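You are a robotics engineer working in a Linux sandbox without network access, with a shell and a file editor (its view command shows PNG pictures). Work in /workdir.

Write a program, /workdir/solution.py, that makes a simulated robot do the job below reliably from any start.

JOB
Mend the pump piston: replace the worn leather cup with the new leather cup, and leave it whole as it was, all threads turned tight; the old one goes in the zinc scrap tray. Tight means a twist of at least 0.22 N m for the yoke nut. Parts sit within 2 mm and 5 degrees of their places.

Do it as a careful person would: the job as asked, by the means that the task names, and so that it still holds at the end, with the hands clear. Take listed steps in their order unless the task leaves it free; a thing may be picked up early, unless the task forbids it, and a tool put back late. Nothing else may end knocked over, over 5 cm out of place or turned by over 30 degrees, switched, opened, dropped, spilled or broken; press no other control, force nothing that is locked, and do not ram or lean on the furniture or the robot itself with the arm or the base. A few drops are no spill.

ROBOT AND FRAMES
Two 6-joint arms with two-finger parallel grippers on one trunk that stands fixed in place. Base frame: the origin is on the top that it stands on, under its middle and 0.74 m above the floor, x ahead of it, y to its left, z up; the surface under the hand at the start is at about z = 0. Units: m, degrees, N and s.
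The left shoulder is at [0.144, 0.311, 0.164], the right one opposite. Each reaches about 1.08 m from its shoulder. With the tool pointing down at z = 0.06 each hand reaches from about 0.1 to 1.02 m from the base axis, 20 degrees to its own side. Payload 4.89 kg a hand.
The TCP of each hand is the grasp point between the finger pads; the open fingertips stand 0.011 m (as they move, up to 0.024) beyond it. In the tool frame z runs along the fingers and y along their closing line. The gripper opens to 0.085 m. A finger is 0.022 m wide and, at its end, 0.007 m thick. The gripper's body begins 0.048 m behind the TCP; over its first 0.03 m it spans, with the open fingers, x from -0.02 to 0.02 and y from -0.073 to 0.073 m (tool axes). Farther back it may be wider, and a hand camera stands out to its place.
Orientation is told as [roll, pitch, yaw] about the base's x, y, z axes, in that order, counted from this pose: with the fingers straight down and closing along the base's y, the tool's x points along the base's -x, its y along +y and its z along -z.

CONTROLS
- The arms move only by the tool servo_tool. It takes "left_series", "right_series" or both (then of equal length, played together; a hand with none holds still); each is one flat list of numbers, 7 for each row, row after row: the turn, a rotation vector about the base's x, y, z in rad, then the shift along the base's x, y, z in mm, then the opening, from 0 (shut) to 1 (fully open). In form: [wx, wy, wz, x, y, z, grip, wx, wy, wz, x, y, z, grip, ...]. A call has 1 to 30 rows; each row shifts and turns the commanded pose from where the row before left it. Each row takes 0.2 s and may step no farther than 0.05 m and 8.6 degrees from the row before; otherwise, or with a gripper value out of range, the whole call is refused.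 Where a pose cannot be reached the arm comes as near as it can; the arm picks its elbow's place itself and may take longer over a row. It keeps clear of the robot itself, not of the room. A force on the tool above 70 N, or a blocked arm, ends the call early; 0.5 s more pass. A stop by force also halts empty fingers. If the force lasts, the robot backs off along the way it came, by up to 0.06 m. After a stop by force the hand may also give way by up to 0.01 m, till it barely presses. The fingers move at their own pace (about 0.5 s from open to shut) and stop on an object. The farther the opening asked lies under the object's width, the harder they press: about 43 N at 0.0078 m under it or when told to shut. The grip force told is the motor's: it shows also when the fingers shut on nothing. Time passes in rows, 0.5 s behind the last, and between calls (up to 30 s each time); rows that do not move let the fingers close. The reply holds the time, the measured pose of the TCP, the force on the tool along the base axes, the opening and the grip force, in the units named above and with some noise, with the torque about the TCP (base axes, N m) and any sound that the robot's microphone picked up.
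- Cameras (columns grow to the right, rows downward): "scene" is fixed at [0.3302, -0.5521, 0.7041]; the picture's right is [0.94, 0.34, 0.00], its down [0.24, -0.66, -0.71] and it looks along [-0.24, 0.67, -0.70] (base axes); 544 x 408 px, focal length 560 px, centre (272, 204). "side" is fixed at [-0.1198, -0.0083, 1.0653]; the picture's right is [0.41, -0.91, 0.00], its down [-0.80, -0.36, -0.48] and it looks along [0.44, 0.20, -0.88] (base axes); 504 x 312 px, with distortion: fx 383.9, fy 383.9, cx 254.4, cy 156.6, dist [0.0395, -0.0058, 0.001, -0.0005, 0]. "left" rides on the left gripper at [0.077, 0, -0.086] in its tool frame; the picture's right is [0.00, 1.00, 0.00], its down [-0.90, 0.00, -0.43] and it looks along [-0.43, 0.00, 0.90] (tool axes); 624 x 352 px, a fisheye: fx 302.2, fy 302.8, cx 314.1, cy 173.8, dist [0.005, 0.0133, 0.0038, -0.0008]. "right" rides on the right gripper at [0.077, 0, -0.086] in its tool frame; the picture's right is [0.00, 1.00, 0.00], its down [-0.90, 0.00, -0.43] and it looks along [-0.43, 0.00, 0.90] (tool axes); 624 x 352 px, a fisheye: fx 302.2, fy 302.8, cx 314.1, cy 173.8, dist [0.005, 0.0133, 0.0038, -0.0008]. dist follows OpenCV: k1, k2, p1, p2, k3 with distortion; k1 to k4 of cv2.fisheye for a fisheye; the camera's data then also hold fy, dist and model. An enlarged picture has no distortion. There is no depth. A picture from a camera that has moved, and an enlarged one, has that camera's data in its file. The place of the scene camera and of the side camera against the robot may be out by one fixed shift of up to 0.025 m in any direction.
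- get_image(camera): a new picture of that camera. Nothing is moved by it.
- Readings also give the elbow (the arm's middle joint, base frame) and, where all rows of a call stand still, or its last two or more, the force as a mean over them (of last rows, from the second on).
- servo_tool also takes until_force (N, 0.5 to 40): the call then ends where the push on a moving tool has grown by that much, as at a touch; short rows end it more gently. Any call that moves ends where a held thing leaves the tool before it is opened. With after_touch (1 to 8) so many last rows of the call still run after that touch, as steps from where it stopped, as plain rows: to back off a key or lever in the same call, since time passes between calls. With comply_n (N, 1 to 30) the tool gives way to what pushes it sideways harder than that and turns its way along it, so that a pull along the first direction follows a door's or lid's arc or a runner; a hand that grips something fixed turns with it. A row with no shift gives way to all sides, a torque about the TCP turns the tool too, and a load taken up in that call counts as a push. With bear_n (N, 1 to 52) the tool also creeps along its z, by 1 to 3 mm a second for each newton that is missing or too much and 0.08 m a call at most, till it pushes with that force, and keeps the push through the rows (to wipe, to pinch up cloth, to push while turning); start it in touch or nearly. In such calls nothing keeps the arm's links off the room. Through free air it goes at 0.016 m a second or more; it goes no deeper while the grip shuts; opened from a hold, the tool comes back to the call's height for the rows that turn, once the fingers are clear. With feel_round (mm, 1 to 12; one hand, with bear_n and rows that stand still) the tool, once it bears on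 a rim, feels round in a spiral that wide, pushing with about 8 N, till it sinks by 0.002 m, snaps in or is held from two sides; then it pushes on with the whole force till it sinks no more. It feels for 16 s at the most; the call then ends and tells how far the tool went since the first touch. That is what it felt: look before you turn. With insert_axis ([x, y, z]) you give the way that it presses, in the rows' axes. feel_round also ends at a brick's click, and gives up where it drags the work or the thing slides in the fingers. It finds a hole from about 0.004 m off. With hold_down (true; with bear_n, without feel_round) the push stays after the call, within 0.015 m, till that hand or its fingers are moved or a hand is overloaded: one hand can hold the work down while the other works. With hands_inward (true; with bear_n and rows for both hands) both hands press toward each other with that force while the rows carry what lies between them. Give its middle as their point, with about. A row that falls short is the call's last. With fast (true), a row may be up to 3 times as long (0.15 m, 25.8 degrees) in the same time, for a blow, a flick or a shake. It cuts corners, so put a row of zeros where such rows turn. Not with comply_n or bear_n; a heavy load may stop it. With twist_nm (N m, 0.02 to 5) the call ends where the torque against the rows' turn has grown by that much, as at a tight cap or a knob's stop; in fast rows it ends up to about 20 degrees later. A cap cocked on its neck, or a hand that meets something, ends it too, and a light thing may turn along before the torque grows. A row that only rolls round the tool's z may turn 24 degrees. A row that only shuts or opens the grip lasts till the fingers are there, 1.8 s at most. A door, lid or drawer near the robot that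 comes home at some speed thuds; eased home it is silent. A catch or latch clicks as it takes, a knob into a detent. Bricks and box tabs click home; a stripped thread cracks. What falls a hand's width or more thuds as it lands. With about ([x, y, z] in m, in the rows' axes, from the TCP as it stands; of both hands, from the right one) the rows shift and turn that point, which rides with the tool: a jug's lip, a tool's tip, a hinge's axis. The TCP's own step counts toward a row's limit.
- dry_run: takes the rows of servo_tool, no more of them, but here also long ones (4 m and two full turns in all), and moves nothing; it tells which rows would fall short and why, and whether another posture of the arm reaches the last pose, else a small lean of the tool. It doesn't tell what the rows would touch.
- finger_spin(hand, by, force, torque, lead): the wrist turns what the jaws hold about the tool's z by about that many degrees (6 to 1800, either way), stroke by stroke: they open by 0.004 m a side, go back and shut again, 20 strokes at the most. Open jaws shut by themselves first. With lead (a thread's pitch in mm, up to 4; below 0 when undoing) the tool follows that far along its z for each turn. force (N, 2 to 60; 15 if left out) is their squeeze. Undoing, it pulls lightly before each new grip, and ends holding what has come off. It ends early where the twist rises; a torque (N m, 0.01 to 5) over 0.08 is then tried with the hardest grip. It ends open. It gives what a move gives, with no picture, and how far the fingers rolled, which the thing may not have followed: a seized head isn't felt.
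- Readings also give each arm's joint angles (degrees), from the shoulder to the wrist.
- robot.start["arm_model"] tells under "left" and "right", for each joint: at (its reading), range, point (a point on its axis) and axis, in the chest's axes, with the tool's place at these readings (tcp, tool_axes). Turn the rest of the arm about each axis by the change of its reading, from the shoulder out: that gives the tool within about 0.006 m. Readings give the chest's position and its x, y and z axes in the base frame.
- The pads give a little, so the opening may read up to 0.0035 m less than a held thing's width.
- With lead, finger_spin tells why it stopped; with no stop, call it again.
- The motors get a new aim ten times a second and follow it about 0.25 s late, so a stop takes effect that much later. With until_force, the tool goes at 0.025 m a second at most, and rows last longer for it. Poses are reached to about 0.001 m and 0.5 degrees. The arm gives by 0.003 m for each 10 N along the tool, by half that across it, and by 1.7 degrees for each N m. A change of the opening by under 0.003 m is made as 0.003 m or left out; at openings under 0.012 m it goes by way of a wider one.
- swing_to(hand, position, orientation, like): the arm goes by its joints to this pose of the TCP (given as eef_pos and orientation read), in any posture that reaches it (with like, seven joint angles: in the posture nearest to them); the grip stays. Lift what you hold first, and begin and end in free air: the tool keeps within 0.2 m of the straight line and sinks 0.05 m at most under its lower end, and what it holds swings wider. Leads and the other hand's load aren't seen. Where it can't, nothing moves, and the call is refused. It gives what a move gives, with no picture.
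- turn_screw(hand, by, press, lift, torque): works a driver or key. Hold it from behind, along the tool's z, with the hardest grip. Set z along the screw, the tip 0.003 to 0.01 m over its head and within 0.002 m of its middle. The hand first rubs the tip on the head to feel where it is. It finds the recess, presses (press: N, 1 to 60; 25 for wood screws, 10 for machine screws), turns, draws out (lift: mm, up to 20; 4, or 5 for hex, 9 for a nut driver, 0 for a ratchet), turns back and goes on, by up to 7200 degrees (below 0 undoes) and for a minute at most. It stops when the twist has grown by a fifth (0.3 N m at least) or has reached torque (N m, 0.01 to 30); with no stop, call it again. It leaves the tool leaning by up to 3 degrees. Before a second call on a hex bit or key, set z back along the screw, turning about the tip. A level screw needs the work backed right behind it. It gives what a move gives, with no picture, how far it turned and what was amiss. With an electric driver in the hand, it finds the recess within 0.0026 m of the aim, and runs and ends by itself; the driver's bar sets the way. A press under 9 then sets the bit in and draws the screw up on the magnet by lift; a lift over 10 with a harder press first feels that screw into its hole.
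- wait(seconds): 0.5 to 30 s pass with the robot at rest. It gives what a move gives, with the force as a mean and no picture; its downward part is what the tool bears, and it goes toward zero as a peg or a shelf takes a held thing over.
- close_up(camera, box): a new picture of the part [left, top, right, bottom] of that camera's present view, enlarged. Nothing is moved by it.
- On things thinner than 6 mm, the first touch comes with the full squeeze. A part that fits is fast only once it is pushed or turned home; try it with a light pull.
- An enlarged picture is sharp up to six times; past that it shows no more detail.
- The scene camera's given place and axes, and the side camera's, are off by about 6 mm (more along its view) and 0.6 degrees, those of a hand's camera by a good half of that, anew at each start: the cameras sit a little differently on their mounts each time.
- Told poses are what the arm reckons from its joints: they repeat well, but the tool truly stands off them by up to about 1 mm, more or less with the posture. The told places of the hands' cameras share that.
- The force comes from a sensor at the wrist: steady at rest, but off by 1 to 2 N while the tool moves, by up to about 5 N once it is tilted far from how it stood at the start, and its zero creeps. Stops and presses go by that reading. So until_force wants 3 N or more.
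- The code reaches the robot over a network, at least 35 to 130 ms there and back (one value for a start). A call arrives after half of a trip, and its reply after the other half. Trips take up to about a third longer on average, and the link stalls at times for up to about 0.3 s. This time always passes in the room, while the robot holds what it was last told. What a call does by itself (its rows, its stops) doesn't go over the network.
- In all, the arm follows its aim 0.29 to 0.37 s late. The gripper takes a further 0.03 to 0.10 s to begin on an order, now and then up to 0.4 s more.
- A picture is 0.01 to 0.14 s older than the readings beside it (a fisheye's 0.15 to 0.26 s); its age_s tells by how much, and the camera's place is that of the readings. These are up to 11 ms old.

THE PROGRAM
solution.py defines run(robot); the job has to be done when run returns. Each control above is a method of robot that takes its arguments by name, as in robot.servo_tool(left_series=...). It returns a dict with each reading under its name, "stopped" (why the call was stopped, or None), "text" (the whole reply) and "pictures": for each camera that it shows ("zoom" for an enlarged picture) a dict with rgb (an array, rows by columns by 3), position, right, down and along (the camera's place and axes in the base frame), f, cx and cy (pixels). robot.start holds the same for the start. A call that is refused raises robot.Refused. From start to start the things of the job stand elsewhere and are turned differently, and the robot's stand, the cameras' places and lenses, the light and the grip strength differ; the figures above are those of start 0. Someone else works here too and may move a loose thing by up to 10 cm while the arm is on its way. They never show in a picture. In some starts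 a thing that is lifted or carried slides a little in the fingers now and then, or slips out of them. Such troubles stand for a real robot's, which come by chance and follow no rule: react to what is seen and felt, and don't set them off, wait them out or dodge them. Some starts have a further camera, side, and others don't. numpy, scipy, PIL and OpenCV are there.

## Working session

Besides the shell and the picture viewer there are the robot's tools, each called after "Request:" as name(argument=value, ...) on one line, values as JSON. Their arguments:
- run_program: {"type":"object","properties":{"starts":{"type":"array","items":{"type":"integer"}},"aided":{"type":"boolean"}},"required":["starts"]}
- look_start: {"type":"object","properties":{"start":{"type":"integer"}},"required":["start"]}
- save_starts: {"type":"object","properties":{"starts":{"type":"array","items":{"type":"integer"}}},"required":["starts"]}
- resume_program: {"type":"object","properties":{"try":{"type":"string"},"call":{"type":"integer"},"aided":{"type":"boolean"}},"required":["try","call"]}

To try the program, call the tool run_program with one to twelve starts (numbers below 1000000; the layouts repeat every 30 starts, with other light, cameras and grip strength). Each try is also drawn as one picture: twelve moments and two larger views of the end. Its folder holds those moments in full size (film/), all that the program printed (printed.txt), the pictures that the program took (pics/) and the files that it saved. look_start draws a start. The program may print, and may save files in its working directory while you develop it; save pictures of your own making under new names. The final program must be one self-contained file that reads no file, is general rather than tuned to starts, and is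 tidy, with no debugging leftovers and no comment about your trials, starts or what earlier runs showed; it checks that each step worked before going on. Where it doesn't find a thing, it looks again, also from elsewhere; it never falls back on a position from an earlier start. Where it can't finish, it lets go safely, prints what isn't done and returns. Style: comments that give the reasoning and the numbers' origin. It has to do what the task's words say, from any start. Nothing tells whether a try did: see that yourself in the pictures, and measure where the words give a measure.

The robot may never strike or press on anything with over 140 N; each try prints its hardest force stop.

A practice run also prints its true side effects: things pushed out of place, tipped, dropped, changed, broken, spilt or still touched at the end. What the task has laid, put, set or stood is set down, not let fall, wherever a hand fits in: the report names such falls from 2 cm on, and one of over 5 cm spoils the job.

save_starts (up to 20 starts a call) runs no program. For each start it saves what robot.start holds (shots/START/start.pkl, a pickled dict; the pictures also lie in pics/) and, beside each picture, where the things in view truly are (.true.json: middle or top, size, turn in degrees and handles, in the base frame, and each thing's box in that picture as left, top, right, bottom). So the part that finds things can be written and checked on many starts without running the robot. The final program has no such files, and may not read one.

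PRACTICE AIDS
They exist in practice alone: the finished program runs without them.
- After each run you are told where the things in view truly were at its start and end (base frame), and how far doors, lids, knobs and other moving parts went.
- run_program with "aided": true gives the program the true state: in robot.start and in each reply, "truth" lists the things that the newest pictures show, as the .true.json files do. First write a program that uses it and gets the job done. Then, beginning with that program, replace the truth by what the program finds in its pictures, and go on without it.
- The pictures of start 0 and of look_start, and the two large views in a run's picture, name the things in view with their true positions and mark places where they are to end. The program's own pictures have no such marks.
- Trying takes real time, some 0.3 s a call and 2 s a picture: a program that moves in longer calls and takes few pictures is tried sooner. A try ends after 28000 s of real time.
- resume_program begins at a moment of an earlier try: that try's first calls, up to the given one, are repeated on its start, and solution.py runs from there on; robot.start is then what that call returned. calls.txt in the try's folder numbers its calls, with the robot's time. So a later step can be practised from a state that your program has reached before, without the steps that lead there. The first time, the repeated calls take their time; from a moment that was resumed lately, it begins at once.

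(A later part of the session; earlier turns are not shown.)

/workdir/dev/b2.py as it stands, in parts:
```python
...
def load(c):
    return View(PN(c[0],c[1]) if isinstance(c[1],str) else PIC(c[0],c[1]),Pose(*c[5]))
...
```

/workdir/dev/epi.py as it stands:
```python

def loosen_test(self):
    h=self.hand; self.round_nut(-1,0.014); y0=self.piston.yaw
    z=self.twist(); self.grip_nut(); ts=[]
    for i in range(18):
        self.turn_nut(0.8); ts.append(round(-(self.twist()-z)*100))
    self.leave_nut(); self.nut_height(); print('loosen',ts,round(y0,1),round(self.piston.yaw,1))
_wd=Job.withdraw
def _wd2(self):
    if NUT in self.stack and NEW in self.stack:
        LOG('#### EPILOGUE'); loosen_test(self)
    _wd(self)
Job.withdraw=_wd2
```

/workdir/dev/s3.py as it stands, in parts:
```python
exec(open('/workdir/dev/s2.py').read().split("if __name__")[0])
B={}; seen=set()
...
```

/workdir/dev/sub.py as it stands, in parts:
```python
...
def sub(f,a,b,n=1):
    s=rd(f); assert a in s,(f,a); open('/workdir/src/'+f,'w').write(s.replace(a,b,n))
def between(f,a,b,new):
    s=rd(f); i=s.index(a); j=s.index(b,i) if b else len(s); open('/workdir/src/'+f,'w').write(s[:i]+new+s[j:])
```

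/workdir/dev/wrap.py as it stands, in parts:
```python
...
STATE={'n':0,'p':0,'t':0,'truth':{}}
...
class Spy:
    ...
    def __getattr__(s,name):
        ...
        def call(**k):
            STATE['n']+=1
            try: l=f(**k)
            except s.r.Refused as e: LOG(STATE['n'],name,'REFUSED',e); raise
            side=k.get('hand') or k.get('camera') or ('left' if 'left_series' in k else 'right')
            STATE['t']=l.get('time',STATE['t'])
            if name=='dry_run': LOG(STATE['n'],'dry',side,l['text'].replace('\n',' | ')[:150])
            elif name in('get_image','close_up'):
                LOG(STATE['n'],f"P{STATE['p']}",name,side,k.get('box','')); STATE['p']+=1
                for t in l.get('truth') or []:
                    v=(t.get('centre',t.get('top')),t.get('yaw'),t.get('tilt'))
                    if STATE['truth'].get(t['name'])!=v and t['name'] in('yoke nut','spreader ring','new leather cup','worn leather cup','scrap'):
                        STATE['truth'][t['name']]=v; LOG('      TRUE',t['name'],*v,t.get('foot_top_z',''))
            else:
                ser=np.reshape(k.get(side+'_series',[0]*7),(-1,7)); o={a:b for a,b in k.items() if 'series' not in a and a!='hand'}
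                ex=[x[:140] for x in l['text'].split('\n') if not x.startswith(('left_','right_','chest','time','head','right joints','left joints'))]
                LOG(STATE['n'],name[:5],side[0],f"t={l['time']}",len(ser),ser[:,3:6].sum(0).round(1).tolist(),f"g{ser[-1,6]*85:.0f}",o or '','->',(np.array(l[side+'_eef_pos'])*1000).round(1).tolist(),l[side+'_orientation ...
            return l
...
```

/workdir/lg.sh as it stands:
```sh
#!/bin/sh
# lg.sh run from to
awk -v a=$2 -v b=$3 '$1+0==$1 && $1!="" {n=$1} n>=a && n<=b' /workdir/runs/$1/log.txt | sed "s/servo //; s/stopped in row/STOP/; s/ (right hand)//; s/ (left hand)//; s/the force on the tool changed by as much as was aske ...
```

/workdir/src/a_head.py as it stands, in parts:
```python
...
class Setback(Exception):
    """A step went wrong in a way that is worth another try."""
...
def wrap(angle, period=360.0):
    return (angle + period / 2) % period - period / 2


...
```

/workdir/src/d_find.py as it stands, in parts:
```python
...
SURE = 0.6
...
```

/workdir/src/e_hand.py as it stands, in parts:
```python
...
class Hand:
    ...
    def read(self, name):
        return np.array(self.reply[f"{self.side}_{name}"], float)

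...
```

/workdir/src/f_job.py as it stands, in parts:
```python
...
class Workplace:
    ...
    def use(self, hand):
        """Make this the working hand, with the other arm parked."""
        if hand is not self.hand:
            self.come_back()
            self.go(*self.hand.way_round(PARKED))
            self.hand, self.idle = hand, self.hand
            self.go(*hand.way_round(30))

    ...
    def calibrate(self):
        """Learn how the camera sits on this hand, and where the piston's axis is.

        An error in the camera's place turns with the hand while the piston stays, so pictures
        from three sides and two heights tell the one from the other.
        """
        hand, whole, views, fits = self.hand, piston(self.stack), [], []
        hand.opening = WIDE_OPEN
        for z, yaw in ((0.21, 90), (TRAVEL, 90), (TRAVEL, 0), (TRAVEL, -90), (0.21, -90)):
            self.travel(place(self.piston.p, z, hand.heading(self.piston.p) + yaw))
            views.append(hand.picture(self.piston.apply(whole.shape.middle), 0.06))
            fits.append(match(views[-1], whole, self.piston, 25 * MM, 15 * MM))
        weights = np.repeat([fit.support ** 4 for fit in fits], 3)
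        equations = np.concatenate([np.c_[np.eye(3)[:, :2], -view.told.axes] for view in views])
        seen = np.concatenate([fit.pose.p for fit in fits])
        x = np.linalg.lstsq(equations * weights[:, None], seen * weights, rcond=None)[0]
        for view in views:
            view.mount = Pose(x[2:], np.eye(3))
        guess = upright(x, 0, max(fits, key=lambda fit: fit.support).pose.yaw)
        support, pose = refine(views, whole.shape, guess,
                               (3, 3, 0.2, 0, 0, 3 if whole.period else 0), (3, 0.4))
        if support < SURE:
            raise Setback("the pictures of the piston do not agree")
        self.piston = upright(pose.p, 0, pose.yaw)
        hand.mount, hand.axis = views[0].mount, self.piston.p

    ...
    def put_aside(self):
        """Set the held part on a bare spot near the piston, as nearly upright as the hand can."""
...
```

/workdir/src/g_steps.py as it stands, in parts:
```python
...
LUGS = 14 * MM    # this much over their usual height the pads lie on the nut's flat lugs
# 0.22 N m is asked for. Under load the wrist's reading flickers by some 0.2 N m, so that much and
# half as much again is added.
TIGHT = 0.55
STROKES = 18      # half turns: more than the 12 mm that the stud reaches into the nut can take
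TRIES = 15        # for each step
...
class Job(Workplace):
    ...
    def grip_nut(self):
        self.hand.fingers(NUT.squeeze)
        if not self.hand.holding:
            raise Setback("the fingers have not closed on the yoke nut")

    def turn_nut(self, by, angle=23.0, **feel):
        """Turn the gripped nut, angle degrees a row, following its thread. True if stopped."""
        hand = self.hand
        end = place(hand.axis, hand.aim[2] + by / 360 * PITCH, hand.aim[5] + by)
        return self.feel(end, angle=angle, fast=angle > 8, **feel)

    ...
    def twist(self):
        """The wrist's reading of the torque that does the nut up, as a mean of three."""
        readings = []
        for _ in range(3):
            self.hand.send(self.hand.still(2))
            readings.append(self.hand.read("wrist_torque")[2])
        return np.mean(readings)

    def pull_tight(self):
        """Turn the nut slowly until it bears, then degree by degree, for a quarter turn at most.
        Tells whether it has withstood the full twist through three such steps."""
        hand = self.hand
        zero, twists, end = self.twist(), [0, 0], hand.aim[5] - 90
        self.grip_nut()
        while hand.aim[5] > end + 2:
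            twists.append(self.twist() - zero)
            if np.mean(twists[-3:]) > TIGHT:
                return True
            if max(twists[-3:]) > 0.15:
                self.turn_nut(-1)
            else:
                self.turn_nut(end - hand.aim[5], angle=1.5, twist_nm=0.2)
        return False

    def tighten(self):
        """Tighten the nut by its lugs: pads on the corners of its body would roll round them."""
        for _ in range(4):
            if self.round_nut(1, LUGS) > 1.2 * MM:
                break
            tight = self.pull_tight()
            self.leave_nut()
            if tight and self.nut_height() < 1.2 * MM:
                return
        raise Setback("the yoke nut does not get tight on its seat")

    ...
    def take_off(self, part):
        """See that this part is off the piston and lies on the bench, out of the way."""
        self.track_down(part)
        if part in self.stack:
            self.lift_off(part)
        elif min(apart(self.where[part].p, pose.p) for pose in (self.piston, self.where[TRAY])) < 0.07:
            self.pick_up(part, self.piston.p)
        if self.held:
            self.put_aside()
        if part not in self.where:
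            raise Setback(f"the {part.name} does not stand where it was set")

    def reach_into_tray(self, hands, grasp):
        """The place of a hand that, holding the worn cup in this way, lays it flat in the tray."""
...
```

```bash
cd /workdir; grep -o "^\[[0-9]* t=[0-9.]*\] .\{0,420\}" runs/041_start13/printed.txt | head -20; grep -n "twist_nm': 0.2}" runs/041_start13/log.txt | head -3 | cut -c1-250
```

```text
[2801 t=3651.3] tight 5.8:2 5.8:4 -6.2:-4 -6.2:6 -6.4:-12 -6.5:-9 -6.5:-0 -6.6:1 -6.9:-7 -7.0:-10 -7.0:-13 -7.1:-8 -7.3:-6 -7.5:-5 -7.6:-6 -7.5:1 -7.6:-4 -7.6:6 -7.7:-1 -7.7:-7 -7.8:-3 -7.9:0 -7.8:-4 -7.9:2 -7.9:4 -7.9:1 -8.0:-3 -8.0:1 -8.1:5 -8.1:-2 -8.1:-1 -8.2:-4 -8.3:-0 -8.3:0 -8.3:0 -8.3:6 -8.3:1 -8.3:5 -8.3:-3 -8.4:-1 -8.3:4 -8.3:2 -8.3:1 -8.4:-0 -8.4:-3 -8.4:7 -8.4:1 -8.5:3 -8.5:2 -8.5:1 -8.5:-1 -8.5:3 -8.5:-1 -8.6:-3 -8.6:2 
[5175 t=6384.2] tight 12.3:6 11.8:8 -4.3:9 -4.5:-5 -5.6:-18 -5.9:-4 -6.0:-5 -6.2:-12 -6.3:10 -6.5:-1 -6.7:-2 -6.8:0 -6.9:-3 -7.0:-3 -7.2:-4 -7.3:2 -7.4:-6 -7.5:-6 -7.5:6 -7.7:-7 -7.7:-2 -7.9:6 -7.9:-2 -7.9:4 -7.9:-0 -7.9:-5 -8.0:4 -8.1:2 -8.1:8 -8.1:2 -8.1:1 -8.2:-4 -8.2:3 -8.2:4 -8.3:6 -8.3:9 -8.4:2 -8.5:-1 -8.5:7 -8.5:3 -8.6:2 -8.6:5 -8.6:6 -8.7:4 -8.6:-1 -8.7:-0 -8.6:6 -8.7:-0 -8.7:7 -8.7:5 -8.7:3 -8.7:4 -8.7:3 -8.8:-3 -8.8:7 -8.
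[7209 t=8725.0] tight 171.9:11 172.1:22 171.9:-1 171.8:-3 171.6:1 171.6:7 171.5:4 171.6:10 171.6:9 171.5:9 171.5:7 171.4:8 171.4:19 171.4:6 171.4:12 171.4:6 171.4:9 171.4:3 171.4:6 171.3:8 171.3:10 171.3:6 171.3:11 171.3:13 171.2:10 171.2:7 171.3:10 171.2:9 171.1:9 171.2:7 171.1:5 171.1:13 171.0:8 171.1:9 171.1:13 171.1:5 171.1:6 171.0:8 171.0:17 171.0:10 171.0:12 171.0:6 171.0:8 171.0:2 171.0:9 171.0:3 170.9:7 170.9:3 170.9:15 171.
[9375 t=11206.3] tight 174.3:10 174.0:3 173.8:8 173.7:2 173.5:2 173.4:5 173.2:-8 173.1:9 173.1:8 172.9:7 172.8:-2 172.7:13 172.6:8 172.6:11 172.6:11 172.6:-0 172.6:10 172.4:11 172.3:7 172.3:6 172.2:13 172.2:8 172.1:5 172.1:12 172.0:8 172.0:6 172.0:11 172.0:6 172.0:14 171.9:7 171.9:7 171.8:9 171.8:6 171.8:12 171.8:9 171.7:8 171.7:16 171.7:10 171.6:3 171.6:9 171.6:6 171.5:11 171.3:11 171.3:16 171.3:10 171.3:5 171.3:3 171.2:4 171.2:10 1
[9377 t=11209.1] Setback: the yoke nut does not get tight on its seat.
188:524 servo r t=1049.5 30 [0.0, 0.0, -0.2] g24 {'fast': False, 'twist_nm': 0.2} -> [300.0, 49.9, 130.5] [0.0, -0.1, -6.6] F [0.4, -0.3, 0.5] T -0.11 34.0 25.5 stopped in row 10 (right hand): the torque grew by the amount asked; the commanded pose i
192:528 servo r t=1054.0 30 [-0.0, 0.0, -0.2] g24 {'fast': False, 'twist_nm': 0.2} -> [300.0, 49.9, 130.4] [0.0, -0.1, -6.4] F [1.1, 0.8, 0.2] T -0.03 34.0 25.8 stopped in row 2 (right hand): the torque grew by the amount asked; the commanded pose is
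196:532 servo r t=1058.5 30 [-0.0, 0.0, -0.2] g24 {'fast': False, 'twist_nm': 0.2} -> [300.0, 49.8, 130.4] [0.0, -0.1, -6.8] F [0.6, -0.1, 0.5] T -0.31 34.0 25.4 stopped in row 2 (right hand): the torque grew by the amount asked; the commanded pose i
```

```bash
cd /workdir; sed -n 170,215p runs/041_start13/log.txt | cut -c1-330 | sed 's/servo r //; s/, /,/g'
```

```text
509 t=1016.5 1 [0.0,0.0,0.0] g24  -> [300.0,50.0,117.7] [0.0,0.0,138.8] F [-0.7,-1.0,1.0] T -0.01 36.0 28.0
510 t=1021.1 23 [0.0,-0.0,-0.7] g24 {'fast': False,'twist_nm': 0.15} -> [300.0,50.2,117.3] [0.0,0.0,-2.2] F [-0.2,0.5,0.9] T -0.03 35.6 27.6 stopped in row 20 (right hand): the torque grew by the amount asked; the commanded pose is now the measured one
511 t=1022.3 1 [0.0,0.0,0.0] g49  -> [300.0,50.2,117.3] [0.0,0.0,-2.1] F [0.3,0.3,0.3] T 0.02 49.2 0.0
512 t=1024.0 5 [0.0,0.0,47.7] g49  -> [300.0,50.1,165.1] [0.0,0.0,-2.1] F [0.2,0.0,-0.2] T -0.01 49.2 0.0
513 t=1030.4 27 [-0.1,-0.3,-0.0] g56  -> [300.0,50.1,164.6] [0.2,-0.1,178.0] F [0.3,-0.4,-0.6] T 0.0 56.1 0.1
## on_piston yoke nut
514 P12 close_up right [234,108,399,273]
      TRUE yoke nut [0.3,0.05,0.11] 96.0 0 [0.09,0.13]
    best_fit 0.81 [299.7,50.0,89.9] [0.0,0.2,5.7] tilt 0 n18
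515 t=1036.4 22 [-0.0,-0.0,0.1] g56  -> [299.9,49.9,164.8] [0.0,-0.1,5.7] F [-0.2,-0.3,0.0] T 0.0 56.1 0.0
516 t=1038.5 2 [0.0,0.0,-35.1] g56 {'until_force': 6} -> [299.9,49.9,130.1] [0.0,-0.1,5.8] F [0.3,0.2,0.5] T 0.02 56.1 0.1
517 t=1039.7 2 [0.0,0.0,0.0] g56  -> [299.9,49.9,130.3] [0.1,-0.1,5.8] F [0.1,0.1,0.2] T 0.02 56.1 0.0
518 t=1040.8 2 [0.0,0.0,0.0] g56  -> [299.9,49.9,130.3] [0.1,-0.1,5.8] F [0.2,0.1,0.5] T 0.02 56.1 0.1
519 t=1042.0 2 [0.0,0.0,0.0] g56  -> [299.9,49.9,130.3] [0.1,-0.1,5.8] F [0.1,0.3,0.6] T 0.02 56.1 0.0
520 t=1043.3 1 [0.0,0.0,0.0] g24  -> [300.0,49.9,130.5] [0.0,-0.1,5.8] F [0.3,0.2,1.1] T 0.07 34.0 25.6
521 t=1044.5 2 [0.0,0.0,0.0] g24  -> [300.0,49.9,130.5] [0.0,-0.1,5.8] F [-0.1,0.0,1.2] T 0.05 34.0 25.7
522 t=1045.7 2 [0.0,0.0,0.0] g24  -> [300.0,49.9,130.5] [0.0,-0.1,5.8] F [-0.1,0.1,1.3] T 0.05 34.0 25.4
523 t=1046.8 2 [0.0,0.0,0.0] g24  -> [300.0,49.9,130.5] [0.0,-0.1,5.8] F [0.6,-0.3,1.0] T 0.02 34.0 25.4
524 t=1049.5 30 [0.0,0.0,-0.2] g24 {'fast': False,'twist_nm': 0.2} -> [300.0,49.9,130.5] [0.0,-0.1,-6.6] F [0.4,-0.3,0.5] T -0.11 34.0 25.5 stopped in row 10 (right hand): the torque grew by the amount asked; the commanded pose is now the measured one
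525 t=1050.6 2 [0.0,0.0,0.0] g24  -> [300.0,49.8,130.5] [0.0,-0.1,-6.4] F [1.4,1.5,0.5] T -0.17 34.0 25.9
526 t=1051.8 2 [0.0,0.0,0.0] g24  -> [300.0,49.8,130.4] [0.0,-0.1,-6.3] F [1.5,-0.2,0.2] T 0.04 34.0 25.2
527 t=1052.9 2 [0.0,0.0,0.0] g24  -> [300.0,49.9,130.4] [0.0,-0.1,-6.2] F [1.7,1.1,0.3] T 0.02 34.0 25.5
528 t=1054.0 30 [-0.0,0.0,-0.2] g24 {'fast': False,'twist_nm': 0.2} -> [300.0,49.9,130.4] [0.0,-0.1,-6.4] F [1.1,0.8,0.2] T -0.03 34.0 25.8 stopped in row 2 (right hand): the torque grew by the amount asked; the commanded pose is now the measured one
529 t=1055.1 2 [0.0,0.0,0.0] g24  -> [300.0,49.8,130.4] [0.0,-0.1,-6.3] F [0.7,-0.1,0.6] T 0.07 34.0 25.2
530 t=1056.3 2 [0.0,0.0,0.0] g24  -> [300.0,49.9,130.4] [0.0,-0.1,-6.3] F [0.5,-0.4,0.4] T 0.11 34.0 25.2
531 t=1057.5 2 [0.0,0.0,0.0] g24  -> [300.0,49.9,130.4] [0.0,-0.1,-6.2] F [0.4,-1.1,2.2] T -0.01 34.0 25.6
532 t=1058.5 30 [-0.0,0.0,-0.2] g24 {'fast': False,'twist_nm': 0.2} -> [300.0,49.8,130.4] [0.0,-0.1,-6.8] F [0.6,-0.1,0.5] T -0.31 34.0 25.4 stopped in row 2 (right hand): the torque grew by the amount asked; the commanded pose is now the measured one
533 t=1059.7 2 [0.0,0.0,0.0] g24  -> [300.0,49.8,130.4] [0.0,-0.1,-6.6] F [0.3,-0.1,2.4] T -0.18 34.0 25.7
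534 t=1060.9 2 [0.0,0.0,0.0] g24  -> [300.0,49.8,130.4] [0.0,-0.1,-6.5] F [1.3,0.8,0.6] T -0.12 34.0 25.5
535 t=1062.0 2 [0.0,0.0,0.0] g24  -> [300.0,49.8,130.4] [0.0,-0.1,-6.4] F [0.2,0.3,2.2] T -0.06 34.0 25.4
536 t=1063.1 30 [-0.0,0.1,-0.2] g24 {'fast': False,'twist_nm': 0.2} -> [300.0,49.8,130.4] [0.0,-0.1,-6.8] F [0.3,-0.4,1.7] T -0.22 34.0 25.7 stopped in row 2 (right hand): the torque grew by the amount asked; the commanded pose is now the measured one
537 t=1064.2 2 [0.0,0.0,0.0] g24  -> [300.0,49.8,130.3] [0.0,-0.1,-6.7] F [0.3,0.5,1.5] T -0.16 34.0 25.3
538 t=1065.4 2 [0.0,0.0,0.0] g24  -> [300.0,49.8,130.3] [0.0,-0.1,-6.6] F [1.1,0.4,0.7] T 0.0 34.0 25.6
539 t=1066.6 2 [0.0,0.0,0.0] g24  -> [300.0,49.8,130.3] [0.0,-0.1,-6.5] F [1.1,1.5,0.5] T -0.1 34.0 25.7
540 t=1067.6 30 [-0.0,0.1,-0.2] g24 {'fast': False,'twist_nm': 0.2} -> [300.0,49.8,130.3] [0.0,-0.1,-6.7] F [0.2,0.2,1.8] T -0.14 34.0 25.5 stopped in row 2 (right hand): the torque grew by the amount asked; the commanded pose is now the measured one
541 t=1068.8 2 [0.0,0.0,0.0] g24  -> [300.0,49.8,130.3] [0.0,-0.1,-6.6] F [0.1,-1.3,0.7] T 0.08 34.0 25.4
542 t=1070.0 2 [0.0,0.0,0.0] g24  -> [300.0,49.8,130.3] [0.0,-0.1,-6.6] F [-0.2,-1.1,3.3] T -0.1 34.0 25.7
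543 t=1071.1 2 [0.0,0.0,0.0] g24  -> [300.0,49.8,130.3] [0.0,-0.1,-6.5] F [-0.5,-1.7,2.6] T 0.01 34.0 25.7
544 t=1072.2 30 [-0.0,0.1,-0.2] g24 {'fast': False,'twist_nm': 0.2} -> [300.0,49.8,130.3] [0.0,-0.1,-6.9] F [1.0,0.1,0.7] T -0.07 34.0 25.4 stopped in row 3 (right hand): the torque grew by the amount asked; the commanded pose is now the measured one
545 t=1073.4 2 [0.0,0.0,0.0] g24  -> [300.0,49.8,130.3] [0.0,-0.1,-6.7] F [0.6,0.9,0.5] T -0.07 34.0 25.2
546 t=1074.5 2 [0.0,0.0,0.0] g24  -> [300.0,49.8,130.2] [0.0,-0.1,-6.7] F [0.2,-1.0,0.5] T 0.08 34.0 25.8
547 t=1075.7 2 [0.0,0.0,0.0] g24  -> [300.0,49.8,130.2] [0.0,-0.1,-6.6] F [1.2,0.7,0.6] T 0.01 34.0 25.9
548 t=1076.7 30 [-0.0,0.1,-0.2] g24 {'fast': False,'twist_nm': 0.2} -> [300.0,49.8,130.2] [0.0,-0.1,-7.4] F [0.4,-0.5,-0.1] T -0.23 34.0 25.5 stopped in row 3 (right hand): the torque grew by the amount asked; the commanded pose is now the measured one
549 t=1077.9 2 [0.0,0.0,0.0] g24  -> [300.0,49.8,130.2] [0.0,-0.1,-7.1] F [1.2,0.3,0.1] T -0.09 34.0 25.7
550 t=1079.1 2 [0.0,0.0,0.0] g24  -> [300.0,49.8,130.2] [0.0,-0.1,-6.9] F [0.9,-0.6,1.7] T -0.1 34.0 25.7
551 t=1080.3 2 [0.0,0.0,0.0] g24  -> [300.0,49.8,130.2] [0.0,-0.1,-6.9] F [0.9,0.0,0.5] T -0.01 34.0 25.5
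```

```bash
cd /workdir; grep -n "TRUE yoke" runs/041_start13/log.txt | tail -14; grep -n "stopped" runs/041_start13/log.txt | grep -v "torque grew" | cut -c1-330 | tail; grep -n -i "crack\|sound" runs/041_start13/log.txt | head -5 | cut -c1-300; du -sh runs/041_start13; df -h /workdir | tail -1
```

```text
15:      TRUE yoke nut [0.215, 0.057, 0.015] 129.0 113 [-0.009, 0.039]
37:      TRUE yoke nut [0.2, 0.09, 0.062] -150.0 102 [0.04, 0.084]
45:      TRUE yoke nut [0.198, 0.093, 0.015] -150.0 113 [-0.009, 0.039]
77:      TRUE yoke nut [0.201, 0.071, 0.069] 1.0 13 [0.045, 0.092]
85:      TRUE yoke nut [0.201, 0.077, 0.02] -3.0 0 [0.0, 0.04]
110:      TRUE yoke nut [0.3, 0.049, 0.146] 99.0 0 [0.126, 0.166]
122:      TRUE yoke nut [0.3, 0.05, 0.118] 11.0 0 [0.098, 0.138]
177:      TRUE yoke nut [0.3, 0.05, 0.11] 96.0 0 [0.09, 0.13]
2473:      TRUE yoke nut [0.3, 0.05, 0.11] 102.0 0 [0.09, 0.13]
4851:      TRUE yoke nut [0.3, 0.05, 0.11] 83.0 0 [0.09, 0.13]
9065:      TRUE yoke nut [0.3, 0.05, 0.11] 84.0 0 [0.09, 0.13]
9082:      TRUE yoke nut [0.3, 0.05, 0.11] 83.0 0 [0.09, 0.13]
81:437 servo r t=879.8 5 [0.0, 0.0, -15.0] g24 {'until_force': 4} -> [200.9, 82.3, 21.5] [0.9, 70.0, 91.1] F [0.8, -4.2, -1.4] T -0.12 36.0 28.3 stopped in row 4 (right hand): the force on the tool changed by as much as was asked; the commanded pose now lies on the row's line, as far 
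114:456 servo r t=913.0 6 [-0.1, 0.0, -12.0] g24 {'until_force': 5} -> [299.8, 50.5, 127.0] [-0.3, 0.4, 98.7] F [0.3, 0.6, -0.6] T 0.0 36.0 27.6 stopped in row 5 (right hand): the force on the tool changed by as much as was asked; the commanded pose now lies on the row's line, as far 
116:458 servo r t=918.4 7 [0.0, 0.0, 12.0] g24 {'until_force': 8} -> [300.3, 50.2, 124.4] [-0.2, 0.4, 9.1] F [0.3, 0.1, -0.3] T -0.02 36.0 27.9 stopped in row 5 (right hand): the force on the tool changed by as much as was asked; the commanded pose now lies on the row's line, as far 
2444:2780 servo r t=3616.6 1 [12.3, -6.9, -0.0] g24 {'fast': True} -> [287.8, 58.4, 129.9] [0.7, 1.4, -14.9] F [-1.2, 1.3, 0.6] T 0.05 25.7 0.0 stops so far: 1, the hardest at 92 N stopped in row 1 (right hand): the force on the tool passed its limit at 92 N (the readings are from after the stop); the commanded pose is 
2452:2788 servo r t=3626.3 1 [10.6, -7.6, -0.0] g24 {'fast': True} -> [289.0, 59.8, 130.5] [0.9, 1.6, -15.7] F [-2.3, 9.8, 0.0] T 0.14 21.5 6.0 stops so far: 2, the hardest at 92 N stopped in row 1 (right hand): the force on the tool passed its limit at 86 N (the readings are from after the stop); the commanded pose is 
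2460:2796 servo r t=3639.3 30 [6.0, -9.1, -0.2] g24 {'fast': False, 'twist_nm': 0.2} -> [293.6, 60.4, 131.0] [1.4, 1.3, -35.1] F [-0.2, 2.3, -0.3] T 0.06 24.4 0.7 stops so far: 2, the hardest at 92 N stopped in row 6 (right hand): the held thing left the tool; the commanded pose is now the measured one
4613:4944 servo r t=6102.8 2 [0.0, 0.0, 0.0] g24  -> [281.7, 57.3, 129.5] [0.8, -2.5, -14.1] F [1.9, 1.6, -0.6] T 0.09 27.7 0.0 stops so far: 2, the hardest at 92 N stopped in row 2 (right hand): the held thing left the tool; the commanded pose is now the measured one
6739:7066 servo r t=8544.0 2 [0.0, 0.0, 0.0] g24  -> [283.2, 59.4, 129.7] [-1.0, 2.2, 166.4] F [0.4, 8.7, 0.1] T 0.17 20.8 5.5 stops so far: 2, the hardest at 92 N stopped in row 1 (right hand): the held thing left the tool; the commanded pose is now the measured one
8909:9231 servo r t=11026.8 1 [12.4, -7.8, -0.0] g24 {'fast': True} -> [288.5, 59.2, 130.3] [-0.8, -1.8, 165.1] F [0.3, 2.0, 0.6] T 0.15 22.8 0.0 stops so far: 3, the hardest at 93 N stopped in row 1 (right hand): the force on the tool passed its limit at 93 N (the readings are from after the stop); the commanded pose is 
8917:9239 servo r t=11035.9 1 [10.5, -8.3, -0.0] g24 {'fast': True} -> [289.1, 58.8, 130.2] [-0.9, -1.6, 164.1] F [-2.3, 5.2, 1.6] T 0.11 23.1 0.0 stops so far: 4, the hardest at 93 N stopped in row 1 (right hand): the force on the tool passed its limit at 85 N (the readings are from after the stop); the commanded pose is 
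18M	runs/041_start13
/dev/vda        252G  4.6G   77G   6% /
```

```bash
cd /workdir; cat > /tmp/e.py <<'EOF'
import sys; sys.path.insert(0,'/workdir/dev')
from sub import *
g='g_steps.py'
between(g,"    def pull_tight(self):","    def tighten(self):",
'''    def pull_tight(self):
        """Turn the nut slowly until it bears, and then on degree by degree: a stop by torque would
        come at the first flicker. Tells whether it has withstood the full twist for three steps."""
        zero, twists = self.twist(), [0, 0]
        self.grip_nut()
        if self.turn_nut(-75, angle=1.5, twist_nm=0.2):
            for _ in range(12):  # each degree adds some 0.15 N m
                self.turn_nut(-1)
                twists.append(self.twist() - zero)
                if np.mean(twists[-3:]) > TIGHT:
                    return True
        return False

''')
# the second hand's calibration
f='f_job.py'
sub(f,'''        if support < SURE:
            raise Setback("the pictures of the piston do not agree")''','''        if support < 0.75 * SURE:  # brass shows little against brass and new leather
            raise Setback("the pictures of the piston do not agree")''')
EOF
python /tmp/e.py
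python - <<'EOF'
s=open('/workdir/dev/wrap.py').read()
s=s.replace("            STATE['n']+=1\n","            STATE['n']+=1\n            STATE['made']=STATE.get('made',0)+(name!='dry_run')\n            if STATE['made']>1300: raise SystemExit('WATCHDOG')\n",1)
open('/workdir/dev/wrap.py','w').write(s)
EOF
grep -n "while " src/*.py; ./mk.sh dev/epi.py dev/r.py
```

```text
src/d_find.py:108:        while True:
src/e_hand.py:169:            # They tell nothing of it while a force bends the arm aside.
src/f_job.py:241:        An error in the camera's place turns with the hand while the piston stays, so pictures
src/g_steps.py:235:        # The tray may be moved while the hand is on its way: see that it is right below. The cup
src/g_steps.py:316:        while len(setbacks) < TRIES and sum(isinstance(s, OutOfReach) for s in setbacks) < 3:
src/g_steps.py:349:        while steps:
1696 solution.py
```

Request:
resume_program(try="038_start13", call=390, aided=true)

```text
start 13: the program ran to its end; ended at 1226 s after 269 calls; force stops 0; side effects: none; picture: runs/042_start13/film.png
truly, at the start (base frame, m): new leather cup middle [0.321, 0.194, 0.009], turned -160.0 degrees; spreader ring middle [0.3, 0.05, 0.076], turned -90.0 degrees; yoke nut middle [0.3, 0.05, 0.11], turned -90.0 degrees; worn leather cup middle [0.3, 0.05, 0.067], turned -90.0 degrees; scrap top [0.3, -0.2, 0.004], turned -90.0 degrees; leaflet middle [0.534, 0.045, 0.133], turned -90.0 degrees; tool box lid middle [0.619, 0.5, 0.167], turned to -0.0 degrees (shut 0.0, open 105.0); oil can middle [0.52, -0.31, 0.093], turned -75.0 degrees; tool box middle [0.62, 0.5, 0.062], turned -92.0 degrees; zinc scrap tray middle [0.3, -0.2, 0.011], turned -90.0 degrees; pipe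 wrench middle [0.43, 0.52, 0.015], turned -84.0 degrees
truly, at the end (base frame, m): new leather cup middle [0.3, 0.05, 0.067], turned -161.0 degrees; spreader ring middle [0.3, 0.05, 0.076], turned -91.0 degrees; yoke nut middle [0.3, 0.05, 0.11], turned 95.0 degrees; worn leather cup middle [0.3, -0.201, 0.013], turned 6.0 degrees; scrap top [0.3, -0.2, 0.004], turned -90.0 degrees; leaflet middle [0.534, 0.045, 0.133], turned -90.0 degrees; zinc scrap tray middle [0.3, -0.2, 0.011], turned -90.0 degrees
truly, parts that move: tool box lid turns from 0 (shut) to 105 (open) degrees: -0 at the start, -0 to -0 on the way, -0 at the end
[553 t=1066.7] tight 22.8:2 5.4:20 4.5:41 3.6:37 2.7:42 1.9:54 0.8:59 0.2:54 -1.1:59
[574 t=1120.2] Done: new cup fitted, ring and nut back on and tight, worn cup in the tray.
[657 t=1222.5] loosen [1, 19, 25, 57, 49, 46, 47, 59, 59, 46, 53, 46, 38, 34, 50, 42, 48, 43] 2.1 4.6
cpu 59 robot 1225.5
```

```bash
cd /workdir; cat > /tmp/e.py <<'EOF'
import sys; sys.path.insert(0,'/workdir/dev')
from sub import *
g='g_steps.py'
between(g,"# 0.22 N m is asked for.","STROKES = 18",
'''# Twice the 0.22 N m asked for, as the wrist's reading flickers by some 0.2 N m under load. Not
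# much more is to be had: a weak grip slides at about 0.55.
TIGHT = 0.45
''')
sub(g,'''        if self.held:
            self.put_aside()

    def persist''','''        if self.held:
            self.put_aside()
        if self.scout and hand.axis is None:  # a hand can't work until it is calibrated
            self.use(self.scout)

    def persist''')
EOF
python /tmp/e.py; python dev/resume.py 038_start37 354 > dev/r.py; ./mk.sh dev/epi.py dev/r.py
```

```text
1698 solution.py
```

Request:
resume_program(try="038_start37", call=354, aided=true)

```text
start 37: the program ran to its end; ended at 1029 s after 370 calls; force stops 0; side effects: none; picture: runs/043_start37/film.png
truly, at the start (base frame, m): new leather cup middle [0.197, 0.35, 0.009], turned -146.0 degrees; spreader ring middle [0.2, 0.1, 0.076], turned -90.0 degrees; yoke nut middle [0.2, 0.1, 0.11], turned -90.0 degrees; worn leather cup middle [0.2, 0.1, 0.067], turned -90.0 degrees; scrap top [0.2, -0.15, 0.004], turned -90.0 degrees; tool box lid middle [0.519, 0.55, 0.167], turned to -0.0 degrees (shut 0.0, open 105.0); tool box middle [0.52, 0.55, 0.062], turned -92.0 degrees; leaflet middle [0.487, 0.086, 0.133], turned -82.0 degrees; pipe wrench middle [0.33, 0.57, 0.015], turned -84.0 degrees; oil can middle [0.42, -0.26, 0.093], turned -75.0 degrees; zinc scrap tray middle [0.2, -0.15, 0.011], turned -90.0 degrees
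truly, at the end (base frame, m): new leather cup middle [0.2, 0.101, 0.067], turned -165.0 degrees; spreader ring middle [0.2, 0.1, 0.076], turned -136.0 degrees; yoke nut middle [0.2, 0.1, 0.11], turned 110.0 degrees; worn leather cup middle [0.2, -0.15, 0.013], turned -177.0 degrees; scrap top [0.2, -0.15, 0.004], turned -90.0 degrees; leaflet middle [0.487, 0.086, 0.133], turned -82.0 degrees; zinc scrap tray middle [0.2, -0.15, 0.011], turned -90.0 degrees
truly, parts that move: tool box lid turns from 0 (shut) to 105 (open) degrees: -0 at the start, -0 to -0 on the way, -0 at the end
[475 t=655.5] Setback: the yoke nut has left the fingers.
[627 t=904.1] tight 195.4:2 189.2:11 188.5:27 187.6:43 186.8:40 186.0:41 184.6:38 184.0:55 183.0:61
[639 t=938.7] Done: new cup fitted, ring and nut back on and tight, worn cup in the tray.
[722 t=1026.7] loosen [1, 4, 2, 2, 3, 4, 2, 2, 3, 4, 4, 1, 1, 0, 2, 1, 1, 2] -174.8 19.6
cpu 67 robot 1029.4
```

```bash
cd /workdir; ./lg.sh 043_start37 576 665 175 | grep -v "has_colour\|dry "
```

```text
576 r t=835.4 23 [0.1,0.1,-0.7] g24 {'fast': False,'twist_nm': 0.15} -> [200.0,100.1,117.6] [0.0,0.5,-29.0] F [-4.0,3.4,0.5] T 0.05 36.0 32.0
577 r t=836.8 1 [0.0,0.0,0.0] g47  -> [200.0,100.0,117.5] [0.0,0.5,-29.1] F [-0.9,-0.4,0.6] T 0.01 47.3 0.1
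578 r t=839.1 8 [0.0,0.0,0.0] g47 {'fast': True} -> [200.2,99.5,117.2] [0.1,0.0,151.2] F [-0.5,0.0,1.1] T 0.0 47.3 0.0
579 r t=840.1 1 [0.0,0.0,0.0] g24  -> [200.4,99.8,117.5] [0.0,0.0,151.2] F [1.0,3.2,0.7] T 0.03 36.0 31.6
580 r t=845.4 23 [0.1,0.1,-0.7] g24 {'fast': False,'twist_nm': 0.15} -> [199.9,100.3,116.9] [0.0,0.3,-29.2] F [-0.6,5.2,0.8] T 0.04 36.0 32.0
581 r t=846.4 1 [0.0,0.0,0.0] g47  -> [200.1,99.0,117.8] [0.0,0.3,-29.3] F [-0.4,-0.1,1.0] T 0.0 47.3 0.0
582 r t=848.7 8 [0.0,0.0,0.1] g47 {'fast': True} -> [200.0,99.0,117.5] [0.0,0.0,151.1] F [-0.6,0.0,0.8] T 0.0 47.3 0.0
583 r t=849.7 1 [0.0,0.0,0.0] g24  -> [200.3,99.4,117.8] [-0.1,0.0,151.0] F [0.2,2.5,1.8] T 0.0 36.0 31.9
584 r t=854.0 23 [0.1,0.2,-0.7] g24 {'fast': False,'twist_nm': 0.15} -> [199.9,99.5,117.3] [-0.1,0.0,17.0] F [-0.8,0.5,0.8] T -0.29 36.0 31.7 STOP 19: the torque grew by the a
585 r t=855.0 1 [0.0,0.0,0.0] g49  -> [199.9,99.8,117.4] [-0.1,0.0,17.6] F [-0.6,-0.1,0.3] T -0.01 49.3 0.0
586 r t=856.7 5 [0.0,0.0,47.7] g49  -> [199.9,99.9,165.3] [-0.1,0.0,17.6] F [-0.6,0.5,-0.1] T -0.01 49.3 0.1
587 r t=857.9 3 [0.5,0.1,-0.1] g56  -> [199.9,100.0,165.3] [-0.1,0.0,17.6] F [-0.5,0.2,-0.1] T -0.01 56.3 0.1
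## on_piston yoke nut
588 P25  right [228,119,397,288]
      TRUE yoke nut [0.2,0.1,0.11] 105.0 0 [0.09,0.13]
    best_fit 0.90 [200.1,100.0,89.7] [0.1,0.0,15.2] tilt 0 n18
589 r t=864.0 23 [0.1,-0.1,-0.1] g56  -> [200.0,100.0,164.9] [0.1,-0.1,-164.5] F [-0.5,-0.1,0.6] T 0.0 56.3 0.0
590 r t=866.2 2 [0.1,-0.1,-35.3] g56 u6 -> [200.3,100.1,130.1] [0.1,-0.1,-164.6] F [-0.5,0.4,0.9] T 0.02 56.3 0.1
591 r t=867.3 2 [0.0,0.0,0.0] g56  -> [200.2,100.0,130.3] [0.1,-0.1,-164.6] F [-0.7,0.3,0.9] T 0.02 56.3 0.0
592 r t=868.3 2 [0.0,0.0,0.0] g56  -> [200.2,100.0,130.3] [0.1,-0.1,-164.6] F [-0.3,0.3,1.1] T 0.01 56.3 0.0
593 r t=869.4 2 [0.0,0.0,0.0] g56  -> [200.2,100.0,130.3] [0.1,-0.1,-164.6] F [-0.9,0.1,1.0] T 0.02 56.3 0.0
594 r t=870.6 1 [0.0,0.0,0.0] g24  -> [200.1,100.1,129.1] [0.1,-0.1,-164.6] F [-1.1,0.8,1.3] T 0.05 33.9 28.5
595 r t=872.2 30 [0.0,-0.1,-0.2] g24 {'fast': False,'twist_nm': 0.2} -> [200.1,100.1,129.1] [0.1,-0.1,-170.6] F [-0.7,-0.1,1.6] T -0.33 33.9 28.8 STOP 6: the torque grew by th
596 r t=873.1 1 [0.3,-0.4,-0.0] g24 {'fast': True} -> [200.1,100.1,129.1] [0.1,-0.1,-170.6] F [0.1,1.1,2.0] T 0.09 33.9 28.9
597 r t=874.1 2 [0.0,0.0,0.0] g24  -> [200.1,100.1,129.1] [0.1,-0.1,-170.7] F [0.4,0.2,0.9] T 0.23 33.9 28.5
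598 r t=875.2 2 [0.0,0.0,0.0] g24  -> [200.1,100.1,129.1] [0.1,-0.1,-170.8] F [0.1,1.3,1.1] T 0.11 33.9 28.2
599 r t=876.2 2 [0.0,0.0,0.0] g24  -> [200.1,100.1,129.1] [0.1,-0.1,-170.8] F [-0.1,1.2,1.3] T 0.0 33.9 27.7
600 r t=877.1 1 [0.1,-0.1,-0.0] g24 {'fast': True} -> [200.1,100.1,129.1] [0.1,-0.1,-171.2] F [-0.5,-0.5,2.1] T 0.35 33.9 28.3
601 r t=878.1 2 [0.0,0.0,0.0] g24  -> [200.1,100.1,129.1] [0.1,-0.1,-171.4] F [-0.4,-0.6,2.2] T 0.32 33.9 28.6
602 r t=879.2 2 [0.0,0.0,0.0] g24  -> [200.1,100.1,129.1] [0.1,0.0,-171.5] F [-0.1,0.2,0.9] T 0.29 33.9 28.5
603 r t=880.2 2 [0.0,0.0,0.0] g24  -> [200.1,100.1,129.1] [0.1,-0.1,-171.5] F [0.1,1.2,1.2] T 0.21 33.9 28.6
604 r t=881.1 1 [0.1,-0.1,-0.0] g24 {'fast': True} -> [200.0,100.0,129.1] [0.0,0.0,-172.0] F [-0.6,4.0,1.9] T 0.57 33.9 28.7
605 r t=882.1 2 [0.0,0.0,0.0] g24  -> [200.0,100.0,129.0] [0.0,-0.1,-172.2] F [-1.0,3.9,2.4] T 0.44 33.9 28.8
606 r t=883.2 2 [0.0,0.0,0.0] g24  -> [200.0,100.0,129.0] [-0.1,0.0,-172.3] F [-1.1,3.7,0.8] T 0.45 33.9 28.4
607 r t=884.2 2 [0.0,0.0,0.0] g24  -> [200.0,100.0,129.0] [-0.1,0.0,-172.4] F [-1.2,3.5,0.8] T 0.41 33.9 28.4
608 r t=885.1 1 [0.0,0.0,-0.0] g24 {'fast': True} -> [200.0,100.0,129.0] [-0.1,-0.1,-173.0] F [-3.3,4.2,1.0] T 0.53 34.5 28.7
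609 r t=886.1 2 [0.0,0.0,0.0] g24  -> [200.1,100.0,129.0] [-0.2,-0.2,-173.1] F [-2.9,3.7,0.9] T 0.44 34.5 28.9
610 r t=887.2 2 [0.0,0.0,0.0] g24  -> [200.1,100.0,129.0] [-0.2,-0.2,-173.2] F [-3.6,3.9,0.5] T 0.4 34.5 28.8
611 r t=888.2 2 [0.0,0.0,0.0] g24  -> [200.1,100.0,129.0] [-0.2,-0.2,-173.2] F [-3.2,4.0,0.6] T 0.37 34.5 28.5
612 r t=889.0 1 [0.0,0.0,-0.0] g24 {'fast': True} -> [200.1,100.0,129.0] [-0.2,-0.2,-173.7] F [-3.4,4.3,2.6] T 0.52 34.5 28.7
613 r t=890.1 2 [0.0,0.0,0.0] g24  -> [200.1,100.0,129.0] [-0.3,-0.3,-173.9] F [-2.9,5.2,0.7] T 0.44 34.5 28.5
614 r t=891.1 2 [0.0,0.0,0.0] g24  -> [200.1,100.0,129.0] [-0.3,-0.3,-174.0] F [-3.4,4.6,2.3] T 0.41 34.5 29.1
615 r t=892.2 2 [0.0,0.0,0.0] g24  -> [200.1,100.0,129.0] [-0.3,-0.3,-174.0] F [-3.3,4.1,2.4] T 0.38 34.5 29.0
616 r t=893.0 1 [0.0,0.0,-0.0] g24 {'fast': True} -> [200.0,99.9,128.9] [-0.3,0.0,-175.3] F [-4.0,4.4,1.0] T 0.4 34.5 29.2
617 r t=894.1 2 [0.0,0.0,0.0] g24  -> [200.0,99.9,128.9] [-0.3,0.1,-175.4] F [-4.4,2.9,1.0] T 0.38 34.5 28.9
618 r t=895.1 2 [0.0,0.0,0.0] g24  -> [200.0,99.9,128.9] [-0.3,0.1,-175.4] F [-3.9,4.9,1.0] T 0.38 34.5 29.2
619 r t=896.2 2 [0.0,0.0,0.0] g24  -> [200.0,99.9,128.9] [-0.3,0.1,-175.4] F [-3.9,4.2,0.9] T 0.39 34.5 28.7
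620 r t=897.0 1 [0.0,0.0,-0.0] g24 {'fast': True} -> [200.0,100.0,128.9] [-0.2,0.2,-175.5] F [-4.0,3.2,0.8] T 0.75 34.5 29.3
621 r t=898.1 2 [0.0,0.0,0.0] g24  -> [200.1,100.0,128.9] [0.0,0.1,-175.8] F [-4.9,2.1,2.4] T 0.65 34.5 29.1
622 r t=899.1 2 [0.0,0.0,0.0] g24  -> [200.1,100.0,129.0] [0.0,0.0,-175.9] F [-4.2,3.2,2.6] T 0.51 34.5 29.4
623 r t=900.2 2 [0.0,0.0,0.0] g24  -> [200.1,100.0,128.9] [-0.1,0.0,-176.0] F [-1.2,4.3,1.0] T 0.5 34.5 29.5
624 r t=901.0 1 [0.0,0.0,-0.0] g24 {'fast': True} -> [200.2,100.0,128.9] [-0.2,0.0,-176.4] F [-3.3,4.7,1.3] T 0.84 34.5 28.9
625 r t=902.0 2 [0.0,0.0,0.0] g24  -> [200.2,100.0,128.9] [-0.2,-0.1,-176.7] F [-3.0,4.9,1.3] T 0.68 34.5 29.7
626 r t=903.1 2 [0.0,0.0,0.0] g24  -> [200.2,100.0,128.9] [-0.2,-0.1,-176.8] F [-3.1,5.0,1.3] T 0.61 34.5 30.9
627 r t=904.1 2 [0.0,0.0,0.0] g24  -> [200.2,100.0,128.9] [-0.2,-0.1,-177.0] F [-3.5,4.9,0.9] T 0.54 34.5 30.1
PRINT tight 195.4:2 189.2:11 188.5:27 187.6:43 186.8:40 186.0:41 184.6:38 184.0:55 183.0:61
628 r t=905.6 1 [0.0,0.0,0.0] g48  -> [200.2,100.0,128.9] [-0.2,-0.1,-176.8] F [-0.9,0.4,1.1] T -0.01 47.6 0.0
629 r t=907.0 4 [0.0,0.0,35.9] g48  -> [200.3,98.9,165.7] [-0.2,-0.1,-177.8] F [-1.2,0.3,1.2] T -0.02 47.6 0.1
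## on_piston yoke nut
630 P26  right [228,118,397,287]
      TRUE yoke nut [0.2,0.1,0.11] 96.0 0 [0.09,0.13]
    best_fit 0.90 [199.9,99.9,89.5] [-0.1,-0.4,-174.6] tilt 0 n18
#### STEP g after call 630
## check_tray
## find scrap tray
632 r t=914.5 30 [88.1,-43.8,214.8] g85  -> [288.5,55.5,379.9] [0.0,17.6,20.9] F [-0.9,0.6,1.7] T 0.04 85.3 0.0
633 r t=916.4 6 [11.5,-5.7,0.0] g85  -> [299.3,49.8,379.6] [0.0,20.2,-0.1] F [-1.3,0.7,0.7] T 0.05 85.3 0.1
634 P27 get_image right 
635 P28  right [136,59,246,170]
    best_fit 0.70 [199.6,-150.1,-3.5] [0.0,0.0,0.2] tilt 0 n36
## find worn cup
637 r t=938.7 3 [0.2,0.1,0.1] g85  -> [299.3,49.8,379.6] [0.0,20.2,-0.1] F [-0.8,0.7,0.4] T 0.06 85.3 0.1
638 P29 get_image right 
639 P30  right [151,74,231,154]
    best_fit 0.87 [200.0,-148.6,5.6] [0.0,0.0,0.0] tilt 0 n1
## scrap_worn_cup
## track_down worn cup
PRINT Done: new cup fitted,ring and nut back on and tight,worn cup in the tray.
#### EPILOGUE
640 r t=944.0 14 [-99.4,49.8,-214.9] g56  -> [200.0,100.1,165.0] [-0.1,-0.1,5.5] F [-0.4,0.0,0.6] T 0.02 56.3 0.1
## on_piston yoke nut
641 P31  right [228,119,397,289]
    best_fit 0.90 [200.1,100.1,89.8] [-0.1,0.2,-174.8] tilt 0 n18
642 r t=945.6 1 [0.1,-0.1,0.0] g56  -> [200.0,100.1,165.0] [-0.1,-0.1,5.0] F [-0.4,-0.1,1.2] T 0.02 56.3 0.0
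643 r t=947.6 2 [0.1,-0.1,-35.2] g56 u6 -> [200.2,99.6,130.4] [-0.1,-0.1,5.0] F [-1.2,0.0,0.5] T 0.03 56.3 0.1
644 r t=948.7 2 [0.0,0.0,0.0] g56  -> [200.2,99.5,130.5] [-0.1,-0.1,5.0] F [-1.2,0.3,0.5] T 0.03 56.3 0.1
645 r t=949.7 2 [0.0,0.0,0.0] g56  -> [200.2,99.5,130.4] [-0.1,-0.1,5.0] F [-0.7,0.3,0.4] T 0.03 56.3 0.0
646 r t=950.8 2 [0.0,0.0,0.0] g56  -> [200.2,99.5,130.4] [-0.1,-0.1,5.0] F [-0.9,0.2,0.5] T 0.03 56.3 0.1
647 r t=952.0 1 [0.0,0.0,0.0] g24  -> [200.2,99.9,130.8] [0.0,-0.1,5.1] F [-1.1,3.1,0.4] T -0.03 33.9 28.4
648 r t=952.8 1 [0.1,0.0,0.0] g24 {'fast': True} -> [200.2,99.9,130.8] [0.0,-0.1,6.0] F [-1.4,-0.8,5.0] T -0.04 33.9 29.0
649 r t=953.9 2 [0.0,0.0,0.0] g24  -> [200.2,99.9,130.8] [0.0,-0.1,6.1] F [-0.5,0.9,1.1] T -0.01 33.9 28.4
650 r t=954.9 2 [0.0,0.0,0.0] g24  -> [200.2,99.9,130.8] [0.0,-0.1,6.1] F [-1.2,-1.4,3.9] T 0.04 33.9 28.9
651 r t=956.0 2 [0.0,0.0,0.0] g24  -> [200.2,99.9,130.7] [0.0,-0.1,6.1] F [-1.3,-0.4,4.8] T 0.02 33.9 28.3
652 r t=956.8 1 [0.0,0.0,0.0] g24 {'fast': True} -> [200.2,99.9,130.7] [-0.1,-0.1,6.6] F [-0.5,1.1,2.0] T -0.03 33.9 28.2
653 r t=957.9 2 [0.0,0.0,0.0] g24  -> [200.2,99.9,130.7] [-0.1,-0.1,6.6] F [-1.7,-1.5,5.5] T -0.01 33.9 28.5
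654 r t=958.9 2 [0.0,0.0,0.0] g24  -> [200.2,99.9,130.7] [-0.1,-0.1,6.6] F [-1.2,-0.7,5.4] T -0.01 33.9 29.1
655 r t=960.0 2 [0.0,0.0,0.0] g24  -> [200.2,99.9,130.7] [-0.1,-0.1,6.6] F [-0.8,0.0,4.5] T -0.01 33.9 28.8
656 r t=960.8 1 [0.1,-0.0,0.0] g24 {'fast': True} -> [200.2,99.9,130.7] [-0.1,0.0,7.7] F [-0.7,1.0,3.9] T -0.03 33.9 28.9
657 r t=961.9 2 [0.0,0.0,0.0] g24  -> [200.2,99.9,130.7] [-0.1,0.0,7.7] F [-1.9,-0.8,5.9] T 0.02 33.9 29.1
658 r t=962.9 2 [0.0,0.0,0.0] g24  -> [200.2,99.9,130.7] [-0.1,0.0,7.8] F [-0.9,0.2,5.0] T 0.01 33.9 28.7
659 r t=963.9 2 [0.0,0.0,0.0] g24  -> [200.2,99.9,130.7] [-0.1,0.0,7.8] F [-1.5,-0.6,6.4] T 0.0 33.9 28.0
660 r t=964.8 1 [0.0,0.0,0.0] g24 {'fast': True} -> [200.2,99.9,130.7] [-0.1,0.0,8.2] F [-0.7,0.3,4.7] T -0.01 33.9 28.5
661 r t=965.8 2 [0.0,0.0,0.0] g24  -> [200.2,99.9,130.7] [-0.1,0.0,8.2] F [-0.3,1.1,3.3] T 0.01 33.9 28.5
662 r t=966.9 2 [0.0,0.0,0.0] g24  -> [200.2,99.9,130.7] [-0.1,0.0,8.3] F [-0.8,0.8,2.8] T 0.0 33.9 28.2
663 r t=968.1 2 [0.0,0.0,0.0] g24  -> [200.2,99.9,130.7] [-0.1,0.0,8.3] F [-0.1,1.1,4.0] T 0.02 33.9 29.0
664 r t=969.0 1 [0.0,0.0,0.0] g24 {'fast': True} -> [200.2,99.9,130.7] [-0.1,0.0,9.3] F [-0.8,0.7,3.4] T -0.02 33.9 28.7
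665 r t=970.0 2 [0.0,0.0,0.0] g24  -> [200.2,99.9,130.7] [-0.1,0.0,9.4] F [-1.2,-0.9,6.0] T 0.0 33.9 28.8
```

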